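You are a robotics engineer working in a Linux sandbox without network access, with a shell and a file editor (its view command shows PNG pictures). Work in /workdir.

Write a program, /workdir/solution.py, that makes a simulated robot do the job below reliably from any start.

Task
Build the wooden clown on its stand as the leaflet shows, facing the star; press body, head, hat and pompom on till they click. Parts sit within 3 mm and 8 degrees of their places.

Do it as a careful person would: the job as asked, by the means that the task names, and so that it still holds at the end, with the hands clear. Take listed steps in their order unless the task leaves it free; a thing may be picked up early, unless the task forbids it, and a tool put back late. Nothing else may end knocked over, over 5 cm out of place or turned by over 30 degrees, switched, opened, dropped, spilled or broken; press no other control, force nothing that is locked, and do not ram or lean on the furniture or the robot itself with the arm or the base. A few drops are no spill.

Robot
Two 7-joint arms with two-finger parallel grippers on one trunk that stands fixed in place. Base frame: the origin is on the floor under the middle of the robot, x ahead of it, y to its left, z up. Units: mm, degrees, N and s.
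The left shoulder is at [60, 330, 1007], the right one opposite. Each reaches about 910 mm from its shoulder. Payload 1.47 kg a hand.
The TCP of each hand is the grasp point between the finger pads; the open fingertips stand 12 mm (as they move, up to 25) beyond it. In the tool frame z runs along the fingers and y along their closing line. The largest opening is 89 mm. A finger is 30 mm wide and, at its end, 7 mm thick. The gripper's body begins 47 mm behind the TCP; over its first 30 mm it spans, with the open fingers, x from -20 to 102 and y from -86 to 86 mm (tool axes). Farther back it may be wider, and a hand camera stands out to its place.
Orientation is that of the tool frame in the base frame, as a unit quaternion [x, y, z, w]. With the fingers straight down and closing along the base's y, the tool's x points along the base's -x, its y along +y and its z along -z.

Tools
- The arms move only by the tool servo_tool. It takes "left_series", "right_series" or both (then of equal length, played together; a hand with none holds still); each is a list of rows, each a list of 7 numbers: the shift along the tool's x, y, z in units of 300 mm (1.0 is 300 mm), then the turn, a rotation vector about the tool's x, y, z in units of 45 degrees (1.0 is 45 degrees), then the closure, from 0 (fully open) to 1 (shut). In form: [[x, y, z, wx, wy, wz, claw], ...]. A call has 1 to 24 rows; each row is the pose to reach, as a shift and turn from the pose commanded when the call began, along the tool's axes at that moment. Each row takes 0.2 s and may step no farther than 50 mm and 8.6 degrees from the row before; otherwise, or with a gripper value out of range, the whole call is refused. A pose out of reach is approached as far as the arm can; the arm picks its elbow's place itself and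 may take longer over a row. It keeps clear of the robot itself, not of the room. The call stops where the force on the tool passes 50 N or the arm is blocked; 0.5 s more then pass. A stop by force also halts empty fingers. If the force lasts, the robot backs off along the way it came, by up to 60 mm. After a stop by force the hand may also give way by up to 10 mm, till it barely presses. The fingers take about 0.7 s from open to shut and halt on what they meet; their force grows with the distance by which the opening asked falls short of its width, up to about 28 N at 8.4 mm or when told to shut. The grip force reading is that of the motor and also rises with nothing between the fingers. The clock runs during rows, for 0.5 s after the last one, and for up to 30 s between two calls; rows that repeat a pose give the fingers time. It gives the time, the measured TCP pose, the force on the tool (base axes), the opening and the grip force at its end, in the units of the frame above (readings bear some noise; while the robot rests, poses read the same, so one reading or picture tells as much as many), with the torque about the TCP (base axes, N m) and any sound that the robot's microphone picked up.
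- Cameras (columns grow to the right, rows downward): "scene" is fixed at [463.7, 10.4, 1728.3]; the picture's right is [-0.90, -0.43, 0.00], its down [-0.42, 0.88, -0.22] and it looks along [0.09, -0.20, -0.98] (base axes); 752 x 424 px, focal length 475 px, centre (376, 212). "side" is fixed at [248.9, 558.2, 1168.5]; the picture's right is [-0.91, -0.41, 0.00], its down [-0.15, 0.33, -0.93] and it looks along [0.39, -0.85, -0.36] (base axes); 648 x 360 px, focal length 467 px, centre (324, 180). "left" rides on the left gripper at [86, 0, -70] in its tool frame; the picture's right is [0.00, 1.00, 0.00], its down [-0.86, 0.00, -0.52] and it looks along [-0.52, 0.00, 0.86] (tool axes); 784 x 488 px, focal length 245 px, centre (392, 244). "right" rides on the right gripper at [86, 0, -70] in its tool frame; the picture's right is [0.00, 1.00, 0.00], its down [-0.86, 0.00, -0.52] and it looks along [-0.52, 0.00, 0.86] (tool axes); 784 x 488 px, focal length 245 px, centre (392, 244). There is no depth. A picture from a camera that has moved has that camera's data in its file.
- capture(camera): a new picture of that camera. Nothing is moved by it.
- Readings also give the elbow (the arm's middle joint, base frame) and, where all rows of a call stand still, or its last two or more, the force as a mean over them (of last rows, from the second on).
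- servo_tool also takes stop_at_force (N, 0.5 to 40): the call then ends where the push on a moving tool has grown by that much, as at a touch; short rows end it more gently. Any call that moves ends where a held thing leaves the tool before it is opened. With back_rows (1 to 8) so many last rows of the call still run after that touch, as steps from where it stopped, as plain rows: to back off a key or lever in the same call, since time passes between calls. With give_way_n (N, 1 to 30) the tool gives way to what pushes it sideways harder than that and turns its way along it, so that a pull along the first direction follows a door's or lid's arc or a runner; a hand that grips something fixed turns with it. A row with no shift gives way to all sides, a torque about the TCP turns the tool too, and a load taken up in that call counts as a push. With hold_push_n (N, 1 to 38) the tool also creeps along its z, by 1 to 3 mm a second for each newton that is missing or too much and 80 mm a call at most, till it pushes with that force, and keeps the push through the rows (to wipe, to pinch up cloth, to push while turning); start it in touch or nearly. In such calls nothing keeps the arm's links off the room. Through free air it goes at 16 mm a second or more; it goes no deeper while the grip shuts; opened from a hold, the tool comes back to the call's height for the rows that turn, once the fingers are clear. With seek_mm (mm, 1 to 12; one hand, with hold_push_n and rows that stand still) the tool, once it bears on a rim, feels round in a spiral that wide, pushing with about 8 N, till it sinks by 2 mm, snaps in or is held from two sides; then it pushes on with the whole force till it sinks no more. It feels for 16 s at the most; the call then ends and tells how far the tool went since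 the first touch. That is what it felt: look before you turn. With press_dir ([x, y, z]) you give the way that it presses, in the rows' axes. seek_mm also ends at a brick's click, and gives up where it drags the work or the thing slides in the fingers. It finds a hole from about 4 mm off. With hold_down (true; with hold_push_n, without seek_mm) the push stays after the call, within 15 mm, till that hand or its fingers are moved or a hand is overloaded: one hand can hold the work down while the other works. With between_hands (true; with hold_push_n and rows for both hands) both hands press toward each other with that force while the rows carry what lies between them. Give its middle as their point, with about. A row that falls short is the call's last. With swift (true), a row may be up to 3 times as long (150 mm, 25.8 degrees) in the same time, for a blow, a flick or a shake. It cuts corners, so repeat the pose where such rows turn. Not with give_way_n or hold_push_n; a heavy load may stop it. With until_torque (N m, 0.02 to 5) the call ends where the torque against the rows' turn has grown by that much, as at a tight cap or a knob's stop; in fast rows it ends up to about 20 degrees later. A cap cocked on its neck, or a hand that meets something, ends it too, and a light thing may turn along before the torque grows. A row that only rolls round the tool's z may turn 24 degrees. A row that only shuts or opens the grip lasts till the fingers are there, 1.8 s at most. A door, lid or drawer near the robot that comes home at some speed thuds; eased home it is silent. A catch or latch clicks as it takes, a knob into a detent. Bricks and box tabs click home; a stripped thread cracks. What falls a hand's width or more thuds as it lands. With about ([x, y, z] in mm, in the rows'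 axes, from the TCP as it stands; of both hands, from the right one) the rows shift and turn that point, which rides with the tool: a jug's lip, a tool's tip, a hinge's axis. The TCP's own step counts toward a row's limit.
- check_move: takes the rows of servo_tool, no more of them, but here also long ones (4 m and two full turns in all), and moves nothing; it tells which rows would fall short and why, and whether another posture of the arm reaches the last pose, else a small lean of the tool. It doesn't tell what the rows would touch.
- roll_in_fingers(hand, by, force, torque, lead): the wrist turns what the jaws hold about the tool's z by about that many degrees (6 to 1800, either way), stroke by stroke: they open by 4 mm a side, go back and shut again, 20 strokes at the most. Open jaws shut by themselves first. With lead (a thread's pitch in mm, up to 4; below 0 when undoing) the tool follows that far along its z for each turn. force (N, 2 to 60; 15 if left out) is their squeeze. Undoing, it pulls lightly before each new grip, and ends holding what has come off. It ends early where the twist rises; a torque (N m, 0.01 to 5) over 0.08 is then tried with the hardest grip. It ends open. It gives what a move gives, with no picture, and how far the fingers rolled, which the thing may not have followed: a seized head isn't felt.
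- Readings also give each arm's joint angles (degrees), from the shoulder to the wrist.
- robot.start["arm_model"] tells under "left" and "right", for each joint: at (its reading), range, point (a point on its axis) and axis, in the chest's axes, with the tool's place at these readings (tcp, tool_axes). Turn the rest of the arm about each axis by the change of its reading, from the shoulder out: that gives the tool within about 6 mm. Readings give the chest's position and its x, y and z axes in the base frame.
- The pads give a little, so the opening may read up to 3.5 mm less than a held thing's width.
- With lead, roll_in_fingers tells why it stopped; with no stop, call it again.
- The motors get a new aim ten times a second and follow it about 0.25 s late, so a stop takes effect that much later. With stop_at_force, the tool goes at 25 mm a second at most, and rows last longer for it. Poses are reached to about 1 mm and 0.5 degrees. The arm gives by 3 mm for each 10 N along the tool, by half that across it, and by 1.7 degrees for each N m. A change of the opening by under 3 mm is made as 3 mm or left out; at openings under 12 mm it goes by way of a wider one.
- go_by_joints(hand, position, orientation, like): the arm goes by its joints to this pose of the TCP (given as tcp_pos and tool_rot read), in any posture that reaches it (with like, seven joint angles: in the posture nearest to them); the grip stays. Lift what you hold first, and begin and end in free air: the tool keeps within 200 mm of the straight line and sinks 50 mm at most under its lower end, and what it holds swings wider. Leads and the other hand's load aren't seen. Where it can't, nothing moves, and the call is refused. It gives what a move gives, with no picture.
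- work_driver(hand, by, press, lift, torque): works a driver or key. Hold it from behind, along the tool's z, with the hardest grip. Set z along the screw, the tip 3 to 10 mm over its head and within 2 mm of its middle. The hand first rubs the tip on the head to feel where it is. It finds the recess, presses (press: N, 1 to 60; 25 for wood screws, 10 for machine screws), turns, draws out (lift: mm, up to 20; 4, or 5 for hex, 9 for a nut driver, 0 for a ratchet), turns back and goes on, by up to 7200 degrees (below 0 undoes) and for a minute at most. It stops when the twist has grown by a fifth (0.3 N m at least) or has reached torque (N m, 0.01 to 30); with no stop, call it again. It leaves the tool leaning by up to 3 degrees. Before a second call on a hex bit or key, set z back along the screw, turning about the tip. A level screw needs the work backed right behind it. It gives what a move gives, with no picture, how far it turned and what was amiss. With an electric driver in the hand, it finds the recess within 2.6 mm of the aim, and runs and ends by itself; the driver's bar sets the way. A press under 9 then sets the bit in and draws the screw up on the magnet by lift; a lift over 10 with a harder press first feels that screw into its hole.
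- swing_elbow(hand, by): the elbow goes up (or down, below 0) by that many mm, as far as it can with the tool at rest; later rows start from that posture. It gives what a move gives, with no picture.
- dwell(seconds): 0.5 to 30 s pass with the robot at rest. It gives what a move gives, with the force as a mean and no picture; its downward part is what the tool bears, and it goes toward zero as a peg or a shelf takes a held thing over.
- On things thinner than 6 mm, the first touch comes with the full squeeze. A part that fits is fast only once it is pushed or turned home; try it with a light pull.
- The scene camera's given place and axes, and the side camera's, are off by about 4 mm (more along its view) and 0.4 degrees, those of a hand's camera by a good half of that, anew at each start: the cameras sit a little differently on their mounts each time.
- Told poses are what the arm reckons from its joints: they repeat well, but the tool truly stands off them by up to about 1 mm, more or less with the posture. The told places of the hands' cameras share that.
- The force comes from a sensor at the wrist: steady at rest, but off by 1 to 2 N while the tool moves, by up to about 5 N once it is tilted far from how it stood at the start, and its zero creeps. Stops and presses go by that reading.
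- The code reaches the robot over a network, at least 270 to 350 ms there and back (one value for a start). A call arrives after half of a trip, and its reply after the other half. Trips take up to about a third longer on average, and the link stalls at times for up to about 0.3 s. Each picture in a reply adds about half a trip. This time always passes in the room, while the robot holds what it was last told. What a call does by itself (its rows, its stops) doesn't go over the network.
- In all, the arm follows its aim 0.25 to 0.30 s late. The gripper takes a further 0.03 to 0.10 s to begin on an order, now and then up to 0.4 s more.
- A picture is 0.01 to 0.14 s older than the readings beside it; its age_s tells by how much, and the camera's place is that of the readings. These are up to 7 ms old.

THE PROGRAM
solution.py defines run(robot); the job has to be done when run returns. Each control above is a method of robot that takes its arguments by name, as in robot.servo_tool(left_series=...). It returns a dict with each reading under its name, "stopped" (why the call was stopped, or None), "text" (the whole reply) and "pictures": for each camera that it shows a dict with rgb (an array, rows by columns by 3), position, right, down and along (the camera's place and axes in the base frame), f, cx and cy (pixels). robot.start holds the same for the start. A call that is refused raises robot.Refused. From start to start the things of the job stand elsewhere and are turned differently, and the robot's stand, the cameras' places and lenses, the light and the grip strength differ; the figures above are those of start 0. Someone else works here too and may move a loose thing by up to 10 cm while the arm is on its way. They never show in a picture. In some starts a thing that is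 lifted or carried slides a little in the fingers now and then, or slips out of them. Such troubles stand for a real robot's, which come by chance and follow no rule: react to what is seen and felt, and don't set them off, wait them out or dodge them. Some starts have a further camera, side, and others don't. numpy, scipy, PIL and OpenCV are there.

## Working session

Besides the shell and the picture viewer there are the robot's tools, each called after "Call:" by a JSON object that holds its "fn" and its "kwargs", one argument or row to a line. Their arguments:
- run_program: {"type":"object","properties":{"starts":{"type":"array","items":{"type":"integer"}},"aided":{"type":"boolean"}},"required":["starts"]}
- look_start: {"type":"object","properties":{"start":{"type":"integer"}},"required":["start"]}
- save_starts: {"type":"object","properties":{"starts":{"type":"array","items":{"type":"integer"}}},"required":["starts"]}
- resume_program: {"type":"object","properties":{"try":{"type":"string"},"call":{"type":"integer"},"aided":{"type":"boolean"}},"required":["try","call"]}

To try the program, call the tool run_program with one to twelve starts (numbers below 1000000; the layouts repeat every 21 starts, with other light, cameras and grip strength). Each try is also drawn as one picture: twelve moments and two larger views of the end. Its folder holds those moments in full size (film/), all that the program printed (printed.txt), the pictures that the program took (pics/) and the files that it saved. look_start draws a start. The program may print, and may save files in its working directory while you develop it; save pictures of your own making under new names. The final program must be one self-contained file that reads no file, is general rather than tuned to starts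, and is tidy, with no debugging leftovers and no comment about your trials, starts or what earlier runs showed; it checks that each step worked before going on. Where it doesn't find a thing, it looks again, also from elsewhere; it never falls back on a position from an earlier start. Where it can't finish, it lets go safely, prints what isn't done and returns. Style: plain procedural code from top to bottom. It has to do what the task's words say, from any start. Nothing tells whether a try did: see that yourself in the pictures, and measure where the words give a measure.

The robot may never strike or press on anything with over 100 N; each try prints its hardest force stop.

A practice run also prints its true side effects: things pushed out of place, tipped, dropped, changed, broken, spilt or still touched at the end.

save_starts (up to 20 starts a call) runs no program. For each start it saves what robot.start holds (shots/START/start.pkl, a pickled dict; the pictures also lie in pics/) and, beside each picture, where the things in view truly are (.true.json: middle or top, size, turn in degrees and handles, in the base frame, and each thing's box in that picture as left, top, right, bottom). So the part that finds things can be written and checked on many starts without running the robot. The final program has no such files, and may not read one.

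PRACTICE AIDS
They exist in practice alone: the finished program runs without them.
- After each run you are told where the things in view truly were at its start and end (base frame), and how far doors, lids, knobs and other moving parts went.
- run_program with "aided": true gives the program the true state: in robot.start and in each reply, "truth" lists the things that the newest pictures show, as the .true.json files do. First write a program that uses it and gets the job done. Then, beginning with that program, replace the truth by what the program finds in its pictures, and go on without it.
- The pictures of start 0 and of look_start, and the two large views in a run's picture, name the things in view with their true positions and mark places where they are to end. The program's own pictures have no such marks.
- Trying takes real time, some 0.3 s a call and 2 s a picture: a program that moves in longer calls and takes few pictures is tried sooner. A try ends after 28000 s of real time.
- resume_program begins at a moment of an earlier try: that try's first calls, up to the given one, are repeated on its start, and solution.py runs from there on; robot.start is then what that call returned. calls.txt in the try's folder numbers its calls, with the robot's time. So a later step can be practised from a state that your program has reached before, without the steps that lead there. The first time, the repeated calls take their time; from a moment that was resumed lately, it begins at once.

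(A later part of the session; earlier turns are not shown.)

Call:
{"fn": "run_program", "kwargs": {
  "starts": [181,182,183,184,185,186,187,188,189,190,191,192]
}}

```text
start 181: the program ran to its end; ended at 1659 s after 973 calls; force stops 0; side effects: none; picture: runs/042_start181/film.png
truly, at the start (base frame, mm): doll stand middle [678.0, 11.0, 777.0], turned 176.0 degrees; clown shoe middle [796.0, 135.0, 747.0], turned -128.0 degrees; ankle frill middle [796.0, -9.0, 744.0], turned 1.0 degrees; striped leg bead middle [755.0, -221.0, 752.0], turned 61.0 degrees; clown arm middle [613.0, 35.0, 747.0], turned 71.0 degrees; clown shoe middle [629.0, -106.0, 747.0], turned -19.0 degrees; ankle frill middle [664.0, -184.0, 744.0], turned 58.0 degrees; striped leg bead middle [568.0, -147.0, 752.0], turned -83.0 degrees; clown arm middle [628.0, 109.0, 758.0], turned 97.0 degrees; neck ruff middle [677.0, -353.0, 744.0], turned -8.0 degrees; yarn hair ring middle [749.0, -138.0, 744.0], turned 62.0 degrees; wooden balloon middle [725.0, 117.0, 801.0], turned -90.0 degrees; clown body middle [582.0, -223.0, 759.0], turned -172.0 degrees; clown head middle [754.0, -329.0, 756.0], turned -135.0 degrees; clown hat middle [608.0, -364.0, 756.0], turned 15.0 degrees; pompom middle [559.0, -42.0, 748.0], turned -47.0 degrees
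truly, at the end (base frame, mm): doll stand middle [680.0, 11.0, 777.0], turned 177.0 degrees; clown shoe middle [666.0, 21.0, 760.0], turned 176.0 degrees; ankle frill middle [695.0, 9.0, 771.0], turned -39.0 degrees; striped leg bead middle [695.0, 10.0, 787.0], turned 18.0 degrees; clown arm middle [718.0, 9.0, 840.0], turned -4.0 degrees; clown shoe middle [696.0, 20.0, 760.0], turned 176.0 degrees; ankle frill middle [665.0, 11.0, 771.0], turned 89.0 degrees; striped leg bead middle [665.0, 11.0, 787.0], turned 8.0 degrees; clown arm middle [642.0, 13.0, 840.0], turned 177.0 degrees; neck ruff middle [680.0, 11.0, 857.0], turned 9.0 degrees; yarn hair ring middle [681.0, 10.0, 905.0], turned 78.0 degrees; wooden balloon middle [635.0, -11.0, 800.0], turned 11.0 degrees; clown body middle [680.0, 11.0, 837.0], turned 177.0 degrees; clown head middle [681.0, 14.0, 891.0], turned 177.0 degrees; clown hat middle [681.0, 11.0, 926.0], turned 158.0 degrees; pompom middle [681.0, 11.0, 943.0], turned -30.0 degrees
the body slipped out of the right hand
the balloon is not where it was
the clown is built

start 182: the program ran to its end; ended at 909 s after 506 calls; force stops 0; side effects: clown leg on the floor; picture: runs/042_start182/film.png
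truly, at the start (base frame, mm): doll stand middle [683.0, -47.0, 777.0], turned -1.0 degrees; clown shoe middle [800.0, -13.0, 747.0], turned 53.0 degrees; ankle frill middle [566.0, 57.0, 744.0], turned 85.0 degrees; striped leg bead middle [542.0, 210.0, 752.0], turned -62.0 degrees; clown arm middle [582.0, 113.0, 757.0], turned 100.0 degrees; clown shoe middle [520.0, 74.0, 747.0], turned -171.0 degrees; ankle frill middle [562.0, -62.0, 744.0], turned -31.0 degrees; striped leg bead middle [569.0, 3.0, 752.0], turned 166.0 degrees; clown arm middle [663.0, 160.0, 752.0], turned -10.0 degrees; neck ruff middle [750.0, -272.0, 744.0], turned 125.0 degrees; yarn hair ring middle [733.0, -183.0, 744.0], turned 23.0 degrees; wooden balloon middle [725.0, 117.0, 801.0], turned -90.0 degrees; clown body middle [615.0, -153.0, 759.0], turned 114.0 degrees; clown head middle [812.0, 101.0, 756.0], turned 47.0 degrees; clown hat middle [692.0, -346.0, 756.0], turned 130.0 degrees; pompom middle [826.0, -118.0, 748.0], turned 77.0 degrees
truly, at the end (base frame, mm): 
the left hand got no hold of the frill
the bead slipped out of the right hand
the bead is nowhere to be seen
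the bead is nowhere to be seen
the bead is nowhere to be seen
not done: the balloon is not mounted
not done: the body is not mounted
not done: the head is not mounted
not done: the ruff is not mounted
not done: the hair is not mounted
not done: the hat is not mounted
not done: the arm is not mounted
not done: the arm is not mounted
not done: the bead is not mounted
not done: the bead is not mounted
not done: the pompom is not mounted
the clown is not finished

start 183: the program ran to its end; ended at 1912 s after 1081 calls; force stops 0; side effects: none; picture: runs/042_start183/film.png
truly, at the start (base frame, mm): doll stand middle [677.0, -88.0, 777.0], turned 83.0 degrees; clown shoe middle [634.0, 41.0, 747.0], turned 145.0 degrees; ankle frill middle [530.0, -19.0, 744.0], turned -177.0 degrees; striped leg bead middle [587.0, -159.0, 752.0], turned -102.0 degrees; clown arm middle [651.0, 171.0, 752.0], turned -83.0 degrees; clown shoe middle [651.0, -345.0, 747.0], turned -179.0 degrees; ankle frill middle [557.0, 195.0, 744.0], turned -168.0 degrees; striped leg bead middle [508.0, 53.0, 752.0], turned -98.0 degrees; clown arm middle [849.0, 10.0, 747.0], turned 72.0 degrees; neck ruff middle [764.0, -244.0, 744.0], turned 33.0 degrees; yarn hair ring middle [808.0, -164.0, 744.0], turned 0.0 degrees; wooden balloon middle [725.0, 117.0, 801.0], turned -90.0 degrees; clown body middle [811.0, -344.0, 759.0], turned -93.0 degrees; clown head middle [664.0, -209.0, 756.0], turned 107.0 degrees; clown hat middle [564.0, -273.0, 756.0], turned 72.0 degrees; pompom middle [729.0, 66.0, 748.0], turned 66.0 degrees
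truly, at the end (base frame, mm): doll stand middle [678.0, -91.0, 777.0], turned 84.0 degrees; clown shoe middle [686.0, -107.0, 760.0], turned 83.0 degrees; ankle frill middle [676.0, -106.0, 771.0], turned 17.0 degrees; striped leg bead middle [680.0, -75.0, 787.0], turned -67.0 degrees; clown arm middle [674.0, -128.0, 840.0], turned -96.0 degrees; clown shoe middle [690.0, -78.0, 760.0], turned 83.0 degrees; ankle frill middle [680.0, -76.0, 771.0], turned -109.0 degrees; striped leg bead middle [676.0, -105.0, 787.0], turned -87.0 degrees; clown arm middle [682.0, -54.0, 840.0], turned 85.0 degrees; neck ruff middle [678.0, -91.0, 857.0], turned -51.0 degrees; yarn hair ring middle [678.0, -91.0, 905.0], turned -60.0 degrees; wooden balloon middle [658.0, -47.0, 800.0], turned -121.0 degrees; clown body middle [678.0, -91.0, 837.0], turned 84.0 degrees; clown head middle [681.0, -91.0, 891.0], turned 84.0 degrees; clown hat middle [679.0, -91.0, 926.0], turned 168.0 degrees; pompom middle [679.0, -91.0, 943.0], turned 119.0 degrees
the frill is not where it was
the clown is built

start 184: the program ran to its end; ended at 1874 s after 1072 calls; force stops 0; side effects: clown head on the floor; picture: runs/042_start184/film.png
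truly, at the start (base frame, mm): doll stand middle [697.0, -9.0, 777.0], turned -94.0 degrees; clown shoe middle [540.0, 28.0, 747.0], turned -29.0 degrees; ankle frill middle [810.0, 207.0, 744.0], turned -77.0 degrees; striped leg bead middle [551.0, -54.0, 752.0], turned -32.0 degrees; clown arm middle [746.0, -33.0, 751.0], turned -92.0 degrees; clown shoe middle [734.0, -120.0, 747.0], turned -157.0 degrees; ankle frill middle [645.0, -347.0, 744.0], turned 74.0 degrees; striped leg bead middle [563.0, 206.0, 752.0], turned -29.0 degrees; clown arm middle [800.0, -183.0, 748.0], turned -21.0 degrees; neck ruff middle [767.0, -210.0, 744.0], turned 103.0 degrees; yarn hair ring middle [644.0, -246.0, 744.0], turned -81.0 degrees; wooden balloon middle [725.0, 117.0, 801.0], turned -90.0 degrees; clown body middle [758.0, -343.0, 759.0], turned -49.0 degrees; clown head middle [639.0, -107.0, 756.0], turned 50.0 degrees; clown hat middle [540.0, -123.0, 756.0], turned 13.0 degrees; pompom middle [574.0, -305.0, 748.0], turned 149.0 degrees
truly, at the end (base frame, mm): doll stand middle [699.0, -11.0, 777.0], turned -94.0 degrees; clown shoe middle [691.0, 4.0, 760.0], turned -94.0 degrees; ankle frill middle [698.0, -26.0, 771.0], turned -118.0 degrees; striped leg bead middle [699.0, -26.0, 787.0], turned 100.0 degrees; clown arm middle [702.0, 27.0, 840.0], turned 86.0 degrees; clown shoe middle [688.0, -26.0, 760.0], turned -94.0 degrees; ankle frill middle [701.0, 4.0, 771.0], turned -174.0 degrees; striped leg bead middle [701.0, 4.0, 787.0], turned 30.0 degrees; clown arm middle [697.0, -49.0, 840.0], turned -94.0 degrees; neck ruff middle [699.0, -11.0, 857.0], turned 163.0 degrees; yarn hair ring middle [644.0, -246.0, 744.0], turned -81.0 degrees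; wooden balloon middle [725.0, 117.0, 801.0], turned -90.0 degrees; clown body middle [699.0, -11.0, 837.0], turned -94.0 degrees; clown head middle [629.0, 154.0, 16.0], turned -24.0 degrees; clown hat middle [537.0, -129.0, 756.0], turned 18.0 degrees; pompom middle [574.0, -305.0, 748.0], turned 149.0 degrees
the left hand got no hold of the shoe
the arm has slid in the fingers
the arm has slid in the fingers
the arm has slid in the fingers
the arm slipped out of the left hand
the arm has slid in the fingers
the head slipped out of the right hand
the head is nowhere to be seen
the head is nowhere to be seen
the head is nowhere to be seen
not done: the balloon is not mounted
not done: the head is not mounted
not done: the hair is not mounted
not done: the hat is not mounted
not done: the pompom is not mounted
the clown is not finished

start 185: the program ran to its end; ended at 1959 s after 1110 calls; force stops 0; side effects: none; picture: runs/042_start185/film.png
truly, at the start (base frame, mm): doll stand middle [700.0, -45.0, 777.0], turned -90.0 degrees; clown shoe middle [610.0, -250.0, 747.0], turned -44.0 degrees; ankle frill middle [803.0, -79.0, 744.0], turned -38.0 degrees; striped leg bead middle [570.0, 214.0, 752.0], turned 0.0 degrees; clown arm middle [780.0, 76.0, 745.0], turned -27.0 degrees; clown shoe middle [648.0, -194.0, 747.0], turned -111.0 degrees; ankle frill middle [587.0, -82.0, 744.0], turned -11.0 degrees; striped leg bead middle [792.0, 4.0, 752.0], turned 10.0 degrees; clown arm middle [544.0, 4.0, 752.0], turned -138.0 degrees; neck ruff middle [533.0, -169.0, 744.0], turned -109.0 degrees; yarn hair ring middle [748.0, -162.0, 744.0], turned 138.0 degrees; wooden balloon middle [725.0, 117.0, 801.0], turned -90.0 degrees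; clown body middle [589.0, -341.0, 759.0], turned 6.0 degrees; clown head middle [686.0, -332.0, 756.0], turned -136.0 degrees; clown hat middle [517.0, -243.0, 756.0], turned -70.0 degrees; pompom middle [727.0, 55.0, 748.0], turned -21.0 degrees
truly, at the end (base frame, mm): doll stand middle [698.0, -43.0, 777.0], turned -90.0 degrees; clown shoe middle [689.0, -27.0, 760.0], turned -92.0 degrees; ankle frill middle [699.0, -59.0, 771.0], turned 13.0 degrees; striped leg bead middle [698.0, -28.0, 787.0], turned 11.0 degrees; clown arm middle [699.0, -81.0, 840.0], turned -90.0 degrees; clown shoe middle [688.0, -58.0, 760.0], turned -89.0 degrees; ankle frill middle [699.0, -28.0, 771.0], turned 50.0 degrees; striped leg bead middle [698.0, -58.0, 787.0], turned 118.0 degrees; clown arm middle [699.0, -5.0, 840.0], turned 89.0 degrees; neck ruff middle [698.0, -43.0, 857.0], turned 46.0 degrees; yarn hair ring middle [698.0, -43.0, 905.0], turned 98.0 degrees; wooden balloon middle [730.0, -83.0, 800.0], turned -2.0 degrees; clown body middle [698.0, -43.0, 837.0], turned -90.0 degrees; clown head middle [696.0, -43.0, 891.0], turned -90.0 degrees; clown hat middle [699.0, -44.0, 926.0], turned 2.0 degrees; pompom middle [699.0, -44.0, 943.0], turned -19.0 degrees
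the shoe slipped out of the right hand
the arm has slid in the fingers
the clown is built

start 186: the program ran to its end; ended at 1802 s after 1061 calls; force stops 0; side effects: none; picture: runs/042_start186/film.png
truly, at the start (base frame, mm): doll stand middle [672.0, -6.0, 777.0], turned -96.0 degrees; clown shoe middle [704.0, -259.0, 747.0], turned 84.0 degrees; ankle frill middle [529.0, -69.0, 744.0], turned 40.0 degrees; striped leg bead middle [582.0, -52.0, 752.0], turned 17.0 degrees; clown arm middle [648.0, 221.0, 745.0], turned 169.0 degrees; clown shoe middle [793.0, 151.0, 747.0], turned 73.0 degrees; ankle frill middle [757.0, -61.0, 744.0], turned 99.0 degrees; striped leg bead middle [665.0, -117.0, 752.0], turned -91.0 degrees; clown arm middle [759.0, -4.0, 745.0], turned -18.0 degrees; neck ruff middle [570.0, -140.0, 744.0], turned 11.0 degrees; yarn hair ring middle [760.0, -144.0, 744.0], turned -125.0 degrees; wooden balloon middle [725.0, 117.0, 801.0], turned -90.0 degrees; clown body middle [607.0, -223.0, 759.0], turned 94.0 degrees; clown head middle [674.0, -381.0, 756.0], turned -157.0 degrees; clown hat middle [615.0, -332.0, 756.0], turned 68.0 degrees; pompom middle [540.0, 13.0, 748.0], turned -135.0 degrees
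truly, at the end (base frame, mm): doll stand middle [670.0, -8.0, 777.0], turned -98.0 degrees; clown shoe middle [657.0, -21.0, 760.0], turned -97.0 degrees; ankle frill middle [672.0, 7.0, 771.0], turned 56.0 degrees; striped leg bead middle [671.0, 7.0, 787.0], turned 22.0 degrees; clown arm middle [676.0, 30.0, 840.0], turned 82.0 degrees; clown shoe middle [662.0, 8.0, 760.0], turned -98.0 degrees; ankle frill middle [667.0, -23.0, 771.0], turned 39.0 degrees; striped leg bead middle [668.0, -22.0, 787.0], turned -112.0 degrees; clown arm middle [665.0, -45.0, 840.0], turned -98.0 degrees; neck ruff middle [670.0, -8.0, 857.0], turned 112.0 degrees; yarn hair ring middle [671.0, -7.0, 905.0], turned -169.0 degrees; wooden balloon middle [695.0, -53.0, 800.0], turned 17.0 degrees; clown body middle [670.0, -8.0, 837.0], turned -98.0 degrees; clown head middle [667.0, -7.0, 891.0], turned -94.0 degrees; clown hat middle [671.0, -8.0, 926.0], turned -87.0 degrees; pompom middle [671.0, -8.0, 943.0], turned -170.0 degrees
the clown is built

start 187: the program ran to its end; ended at 2131 s after 1259 calls; force stops 0; side effects: none; picture: runs/042_start187/film.png
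truly, at the start (base frame, mm): doll stand middle [756.0, 7.0, 777.0], turned 45.0 degrees; clown shoe middle [667.0, -113.0, 747.0], turned -119.0 degrees; ankle frill middle [645.0, -61.0, 744.0], turned -110.0 degrees; striped leg bead middle [603.0, -11.0, 752.0], turned -124.0 degrees; clown arm middle [844.0, 162.0, 751.0], turned 102.0 degrees; clown shoe middle [631.0, -176.0, 747.0], turned -101.0 degrees; ankle frill middle [532.0, 47.0, 744.0], turned -51.0 degrees; striped leg bead middle [567.0, 181.0, 752.0], turned 113.0 degrees; clown arm middle [524.0, -235.0, 745.0], turned -51.0 degrees; neck ruff middle [585.0, -78.0, 744.0], turned 92.0 degrees; yarn hair ring middle [742.0, -211.0, 744.0], turned -34.0 degrees; wooden balloon middle [725.0, 117.0, 801.0], turned -90.0 degrees; clown body middle [688.0, -367.0, 759.0], turned 127.0 degrees; clown head middle [644.0, -238.0, 756.0], turned 52.0 degrees; clown hat middle [740.0, -140.0, 756.0], turned 129.0 degrees; pompom middle [551.0, -13.0, 748.0], turned -109.0 degrees
truly, at the end (base frame, mm): doll stand middle [754.0, 6.0, 777.0], turned 45.0 degrees; clown shoe middle [751.0, -12.0, 760.0], turned 44.0 degrees; ankle frill middle [765.0, 16.0, 771.0], turned -34.0 degrees; striped leg bead middle [765.0, 16.0, 787.0], turned -13.0 degrees; clown arm middle [782.0, 31.0, 840.0], turned 43.0 degrees; clown shoe middle [771.0, 8.0, 760.0], turned 42.0 degrees; ankle frill middle [744.0, -5.0, 771.0], turned -83.0 degrees; striped leg bead middle [744.0, -5.0, 787.0], turned 100.0 degrees; clown arm middle [727.0, -21.0, 840.0], turned -137.0 degrees; neck ruff middle [754.0, 6.0, 857.0], turned -24.0 degrees; yarn hair ring middle [755.0, 5.0, 905.0], turned -5.0 degrees; wooden balloon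 middle [767.0, 58.0, 800.0], turned -178.0 degrees; clown body middle [754.0, 6.0, 837.0], turned 45.0 degrees; clown head middle [757.0, 3.0, 891.0], turned 45.0 degrees; clown hat middle [755.0, 5.0, 926.0], turned 163.0 degrees; pompom middle [755.0, 5.0, 943.0], turned -163.0 degrees
the head is nowhere to be seen
the clown is built

start 188: the program ran to its end; ended at 1686 s after 990 calls; force stops 0; side effects: none; picture: runs/042_start188/film.png
truly, at the start (base frame, mm): doll stand middle [703.0, -6.0, 777.0], turned -180.0 degrees; clown shoe middle [692.0, -290.0, 747.0], turned 58.0 degrees; ankle frill middle [613.0, -188.0, 744.0], turned 169.0 degrees; striped leg bead middle [682.0, 182.0, 752.0], turned 55.0 degrees; clown arm middle [605.0, 187.0, 745.0], turned 75.0 degrees; clown shoe middle [646.0, -366.0, 747.0], turned -6.0 degrees; ankle frill middle [678.0, -100.0, 744.0], turned 98.0 degrees; striped leg bead middle [804.0, 134.0, 752.0], turned -25.0 degrees; clown arm middle [790.0, 33.0, 750.0], turned -28.0 degrees; neck ruff middle [558.0, 28.0, 744.0], turned 19.0 degrees; yarn hair ring middle [740.0, -118.0, 744.0], turned -171.0 degrees; wooden balloon middle [725.0, 117.0, 801.0], turned -90.0 degrees; clown body middle [580.0, -67.0, 759.0], turned -147.0 degrees; clown head middle [762.0, -182.0, 756.0], turned 32.0 degrees; clown hat middle [583.0, -279.0, 756.0], turned 169.0 degrees; pompom middle [663.0, -164.0, 748.0], turned 103.0 degrees
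truly, at the end (base frame, mm): doll stand middle [697.0, -7.0, 777.0], turned 179.0 degrees; clown shoe middle [683.0, 3.0, 760.0], turned 179.0 degrees; ankle frill middle [683.0, -7.0, 771.0], turned 165.0 degrees; striped leg bead middle [713.0, -8.0, 787.0], turned 49.0 degrees; clown arm middle [735.0, -8.0, 840.0], turned -2.0 degrees; clown shoe middle [713.0, 3.0, 760.0], turned 178.0 degrees; ankle frill middle [712.0, -8.0, 771.0], turned -24.0 degrees; striped leg bead middle [683.0, -7.0, 787.0], turned 49.0 degrees; clown arm middle [660.0, -6.0, 840.0], turned 177.0 degrees; neck ruff middle [698.0, -7.0, 857.0], turned 5.0 degrees; yarn hair ring middle [697.0, -7.0, 905.0], turned -82.0 degrees; wooden balloon middle [659.0, -32.0, 800.0], turned -19.0 degrees; clown body middle [697.0, -7.0, 837.0], turned 179.0 degrees; clown head middle [697.0, -4.0, 891.0], turned 179.0 degrees; clown hat middle [697.0, -7.0, 926.0], turned -38.0 degrees; pompom middle [697.0, -7.0, 943.0], turned 121.0 degrees
the clown is built

start 189: the program ran to its end; ended at 1701 s after 1050 calls; force stops 0; side effects: none; picture: runs/042_start189/film.png
truly, at the start (base frame, mm): doll stand middle [660.0, -175.0, 777.0], turned -168.0 degrees; clown shoe middle [775.0, -90.0, 747.0], turned 135.0 degrees; ankle frill middle [559.0, -165.0, 744.0], turned 176.0 degrees; striped leg bead middle [650.0, 77.0, 752.0], turned -154.0 degrees; clown arm middle [504.0, -75.0, 745.0], turned -81.0 degrees; clown shoe middle [739.0, -407.0, 747.0], turned 143.0 degrees; ankle frill middle [565.0, -252.0, 744.0], turned 79.0 degrees; striped leg bead middle [513.0, -242.0, 752.0], turned -79.0 degrees; clown arm middle [568.0, 100.0, 745.0], turned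 151.0 degrees; neck ruff middle [546.0, -413.0, 744.0], turned -92.0 degrees; yarn hair ring middle [740.0, -287.0, 744.0], turned -79.0 degrees; wooden balloon middle [725.0, 17.0, 801.0], turned -90.0 degrees; clown body middle [677.0, -62.0, 759.0], turned 81.0 degrees; clown head middle [631.0, -269.0, 756.0], turned 119.0 degrees; clown hat middle [541.0, -330.0, 756.0], turned 13.0 degrees; pompom middle [663.0, -442.0, 748.0], turned -4.0 degrees
truly, at the end (base frame, mm): doll stand middle [663.0, -173.0, 777.0], turned -169.0 degrees; clown shoe middle [646.0, -166.0, 760.0], turned -169.0 degrees; ankle frill middle [649.0, -175.0, 771.0], turned -43.0 degrees; striped leg bead middle [678.0, -170.0, 787.0], turned 164.0 degrees; clown arm middle [627.0, -181.0, 840.0], turned -167.0 degrees; clown shoe middle [676.0, -160.0, 760.0], turned -169.0 degrees; ankle frill middle [678.0, -170.0, 771.0], turned 33.0 degrees; striped leg bead middle [648.0, -175.0, 787.0], turned 26.0 degrees; clown arm middle [700.0, -164.0, 840.0], turned 14.0 degrees; neck ruff middle [663.0, -172.0, 857.0], turned 2.0 degrees; yarn hair ring middle [662.0, -173.0, 905.0], turned -145.0 degrees; wooden balloon middle [626.0, -205.0, 800.0], turned 4.0 degrees; clown body middle [663.0, -173.0, 837.0], turned -169.0 degrees; clown head middle [663.0, -170.0, 891.0], turned -168.0 degrees; clown hat middle [663.0, -173.0, 926.0], turned -46.0 degrees; pompom middle [663.0, -173.0, 943.0], turned 137.0 degrees
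the arm missed its peg
the arm slipped out of the right hand
the clown is built

start 190: the program ran to its end; ended at 1809 s after 1042 calls; force stops 0; side effects: none; picture: runs/042_start190/film.png
truly, at the start (base frame, mm): doll stand middle [677.0, -168.0, 777.0], turned -107.0 degrees; clown shoe middle [760.0, -48.0, 747.0], turned -97.0 degrees; ankle frill middle [784.0, -197.0, 744.0], turned 35.0 degrees; striped leg bead middle [535.0, -209.0, 752.0], turned 138.0 degrees; clown arm middle [537.0, -249.0, 752.0], turned -148.0 degrees; clown shoe middle [581.0, -70.0, 747.0], turned 67.0 degrees; ankle frill middle [698.0, -68.0, 744.0], turned 155.0 degrees; striped leg bead middle [561.0, 91.0, 752.0], turned -44.0 degrees; clown arm middle [676.0, -383.0, 750.0], turned -13.0 degrees; neck ruff middle [534.0, -343.0, 744.0], turned 154.0 degrees; yarn hair ring middle [777.0, -475.0, 744.0], turned -125.0 degrees; wooden balloon middle [725.0, 17.0, 801.0], turned -90.0 degrees; clown body middle [672.0, -472.0, 759.0], turned 106.0 degrees; clown head middle [775.0, -343.0, 756.0], turned -22.0 degrees; clown hat middle [605.0, -387.0, 756.0], turned 151.0 degrees; pompom middle [654.0, -292.0, 748.0], turned 61.0 degrees
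truly, at the end (base frame, mm): doll stand middle [680.0, -168.0, 777.0], turned -107.0 degrees; clown shoe middle [666.0, -180.0, 760.0], turned -107.0 degrees; ankle frill middle [685.0, -154.0, 771.0], turned 75.0 degrees; striped leg bead middle [684.0, -153.0, 787.0], turned 85.0 degrees; clown arm middle [691.0, -132.0, 840.0], turned 72.0 degrees; clown shoe middle [674.0, -151.0, 760.0], turned -106.0 degrees; ankle frill middle [675.0, -182.0, 771.0], turned -74.0 degrees; striped leg bead middle [675.0, -183.0, 787.0], turned -62.0 degrees; clown arm middle [669.0, -204.0, 840.0], turned -107.0 degrees; neck ruff middle [679.0, -168.0, 857.0], turned 142.0 degrees; yarn hair ring middle [680.0, -167.0, 905.0], turned 37.0 degrees; wooden balloon middle [698.0, -216.0, 800.0], turned 46.0 degrees; clown body middle [680.0, -168.0, 837.0], turned -107.0 degrees; clown head middle [677.0, -167.0, 891.0], turned -107.0 degrees; clown hat middle [680.0, -167.0, 926.0], turned 173.0 degrees; pompom middle [680.0, -167.0, 943.0], turned 87.0 degrees
the body is not where it was
the arm has slid in the fingers
the arm has slid in the fingers
the clown is built

start 191: the program ran to its end; ended at 1842 s after 1106 calls; force stops 0; side effects: none; picture: runs/042_start191/film.png
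truly, at the start (base frame, mm): doll stand middle [680.0, -122.0, 777.0], turned -96.0 degrees; clown shoe middle [568.0, 151.0, 747.0], turned 13.0 degrees; ankle frill middle [528.0, -79.0, 744.0], turned 133.0 degrees; striped leg bead middle [815.0, 58.0, 752.0], turned -47.0 degrees; clown arm middle [615.0, -28.0, 750.0], turned 7.0 degrees; clown shoe middle [545.0, -156.0, 747.0], turned -36.0 degrees; ankle frill middle [582.0, -44.0, 744.0], turned 42.0 degrees; striped leg bead middle [682.0, -5.0, 752.0], turned -60.0 degrees; clown arm middle [726.0, -37.0, 750.0], turned -46.0 degrees; neck ruff middle [578.0, -306.0, 744.0], turned -85.0 degrees; yarn hair ring middle [585.0, -232.0, 744.0], turned -106.0 degrees; wooden balloon middle [725.0, 67.0, 801.0], turned -90.0 degrees; clown body middle [758.0, -255.0, 759.0], turned 90.0 degrees; clown head middle [713.0, -326.0, 756.0], turned 66.0 degrees; clown hat middle [548.0, -388.0, 756.0], turned 32.0 degrees; pompom middle [648.0, 124.0, 748.0], turned 103.0 degrees
truly, at the end (base frame, mm): doll stand middle [680.0, -120.0, 777.0], turned -96.0 degrees; clown shoe middle [672.0, -104.0, 760.0], turned -95.0 degrees; ankle frill middle [682.0, -105.0, 771.0], turned -36.0 degrees; striped leg bead middle [681.0, -105.0, 787.0], turned -176.0 degrees; clown arm middle [675.0, -157.0, 840.0], turned -99.0 degrees; clown shoe middle [669.0, -133.0, 760.0], turned -96.0 degrees; ankle frill middle [679.0, -135.0, 771.0], turned 153.0 degrees; striped leg bead middle [679.0, -135.0, 787.0], turned -106.0 degrees; clown arm middle [684.0, -82.0, 840.0], turned 83.0 degrees; neck ruff middle [680.0, -120.0, 857.0], turned 54.0 degrees; yarn hair ring middle [680.0, -119.0, 905.0], turned -24.0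 degrees; wooden balloon middle [707.0, -163.0, 800.0], turned 22.0 degrees; clown body middle [680.0, -120.0, 837.0], turned -95.0 degrees; clown head middle [677.0, -120.0, 891.0], turned -94.0 degrees; clown hat middle [680.0, -120.0, 926.0], turned -141.0 degrees; pompom middle [680.0, -120.0, 943.0], turned 62.0 degrees
the right hand got no hold of the shoe
the clown is built

start 192: the program ran to its end; ended at 1974 s after 1143 calls; force stops 0; side effects: none; picture: runs/042_start192/film.png
truly, at the start (base frame, mm): doll stand middle [700.0, -95.0, 777.0], turned -90.0 degrees; clown shoe middle [631.0, -101.0, 747.0], turned 0.0 degrees; ankle frill middle [499.0, -104.0, 744.0], turned 89.0 degrees; striped leg bead middle [550.0, -195.0, 752.0], turned 173.0 degrees; clown arm middle [573.0, 175.0, 745.0], turned 116.0 degrees; clown shoe middle [777.0, 5.0, 747.0], turned 13.0 degrees; ankle frill middle [790.0, -111.0, 744.0], turned 124.0 degrees; striped leg bead middle [698.0, -230.0, 752.0], turned 25.0 degrees; clown arm middle [610.0, 106.0, 747.0], turned -3.0 degrees; neck ruff middle [688.0, -403.0, 744.0], turned -39.0 degrees; yarn hair ring middle [759.0, -294.0, 744.0], turned -136.0 degrees; wooden balloon middle [725.0, 67.0, 801.0], turned -90.0 degrees; clown body middle [571.0, -117.0, 759.0], turned 178.0 degrees; clown head middle [776.0, -229.0, 756.0], turned -41.0 degrees; clown hat middle [616.0, -296.0, 756.0], turned -162.0 degrees; pompom middle [764.0, -372.0, 748.0], turned 48.0 degrees
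truly, at the end (base frame, mm): doll stand middle [701.0, -100.0, 777.0], turned -90.0 degrees; clown shoe middle [691.0, -115.0, 760.0], turned -90.0 degrees; ankle frill middle [701.0, -114.0, 771.0], turned -151.0 degrees; striped leg bead middle [700.0, -115.0, 787.0], turned 137.0 degrees; clown arm middle [702.0, -62.0, 840.0], turned 89.0 degrees; clown shoe middle [691.0, -85.0, 760.0], turned -90.0 degrees; ankle frill middle [701.0, -85.0, 771.0], turned -149.0 degrees; striped leg bead middle [701.0, -84.0, 787.0], turned 60.0 degrees; clown arm middle [701.0, -137.0, 840.0], turned -90.0 degrees; neck ruff middle [701.0, -99.0, 857.0], turned 22.0 degrees; yarn hair ring middle [700.0, -99.0, 906.0], turned -101.0 degrees; wooden balloon middle [733.0, -142.0, 800.0], turned 18.0 degrees; clown body middle [701.0, -100.0, 837.0], turned -90.0 degrees; clown head middle [698.0, -99.0, 891.0], turned -90.0 degrees; clown hat middle [701.0, -99.0, 927.0], turned -72.0 degrees; pompom middle [701.0, -99.0, 944.0], turned 137.0 degrees
the right hand got no hold of the shoe
the head has slid in the fingers
the clown is built
```

```bash
cd /workdir && ls && cmp solution.py final_042.py && echo same && wc -l solution.py src/*.py && ls runs && cat runs/042_start182/printed.txt runs/042_start184/printed.txt
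```

```text
__pycache__
ba_dev.py
bal.py
bench.py
build.py
calfit.py
crop.py
crops.py
dev.py
drops.py
e.py
e1.py
e2.py
e3.py
e4.py
e5.py
ed.py
feet.py
final_037.py
final_042.py
gaps.py
geo.py
groups.py
hard.py
kin.py
lean.py
lg
lib0.py
lib1.py
mkexp.py
mkroom.py
mont.py
pics
pom.py
pom2.py
pom3.py
py
raw.py
rooms
runs
seats.py
shapefit.py
shapes.tpl
shapevals.pkl
shots
show_truth.py
solution.py
src
src_014
src_015
src_016
src_017
src_018
src_019
src_020
src_024
src_025_before
src_029
src_030
src_032
src_034
src_035
src_036
src_041
start0
t1.py
t_sw.py
tp.py
unused.py
v.py
when.py
x1.py
x2.py
x3.py
x_collect.py
x_survey.py
same
  3016 solution.py
   113 src/a_head.py
    28 src/a_log.py
    66 src/b_shapes.py
    44 src/b_shapes2.py
    92 src/b_shapes3.py
   298 src/c_vision.py
   290 src/c_vision2.py
   482 src/d_arms.py
   199 src/e_survey.py
   470 src/f_plan.py
   817 src/g_hands.py
   180 src/h_job.py
  6095 total
028_start102
029_start110
029_start111
029_start112
029_start113
029_start114
029_start115
029_start116
029_start117
029_start118
029_start119
029_start120
030_start121
030_start122
030_start123
030_start124
030_start125
030_start126
030_start127
030_start128
030_start129
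030_start130
030_start131
030_start132
031_start132
032_start1
032_start11
032_start15
032_start19
032_start4
032_start8
033_start13
033_start16
033_start2
033_start20
033_start5
033_start9
034_start13
034_start16
034_start2
034_start20
034_start5
034_start9
035_start133
035_start134
035_start135
035_start136
035_start137
035_start138
035_start139
035_start140
035_start141
035_start142
035_start143
035_start144
036_start145
036_start146
036_start147
036_start148
036_start149
036_start150
036_start151
036_start152
036_start153
036_start154
036_start155
036_start156
037_start157
037_start158
037_start159
037_start160
037_start161
037_start162
037_start163
037_start164
037_start165
037_start166
037_start167
037_start168
038_start162
041_start169
041_start170
041_start171
041_start172
041_start173
041_start174
041_start175
041_start176
041_start177
041_start178
041_start179
041_start180
042_start181
042_start182
042_start183
042_start184
042_start185
042_start186
042_start187
042_start188
042_start189
042_start190
042_start191
042_start192
the left hand got no hold of the frill
the bead slipped out of the right hand
the bead is nowhere to be seen
the bead is nowhere to be seen
the bead is nowhere to be seen
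not done: the balloon is not mounted
not done: the body is not mounted
not done: the head is not mounted
not done: the ruff is not mounted
not done: the hair is not mounted
not done: the hat is not mounted
not done: the arm is not mounted
not done: the arm is not mounted
not done: the bead is not mounted
not done: the bead is not mounted
not done: the pompom is not mounted
the clown is not finished
the left hand got no hold of the shoe
the arm has slid in the fingers
the arm has slid in the fingers
the arm has slid in the fingers
the arm slipped out of the left hand
the arm has slid in the fingers
the head slipped out of the right hand
the head is nowhere to be seen
the head is nowhere to be seen
the head is nowhere to be seen
not done: the balloon is not mounted
not done: the head is not mounted
not done: the hair is not mounted
not done: the hat is not mounted
not done: the pompom is not mounted
the clown is not finished
```

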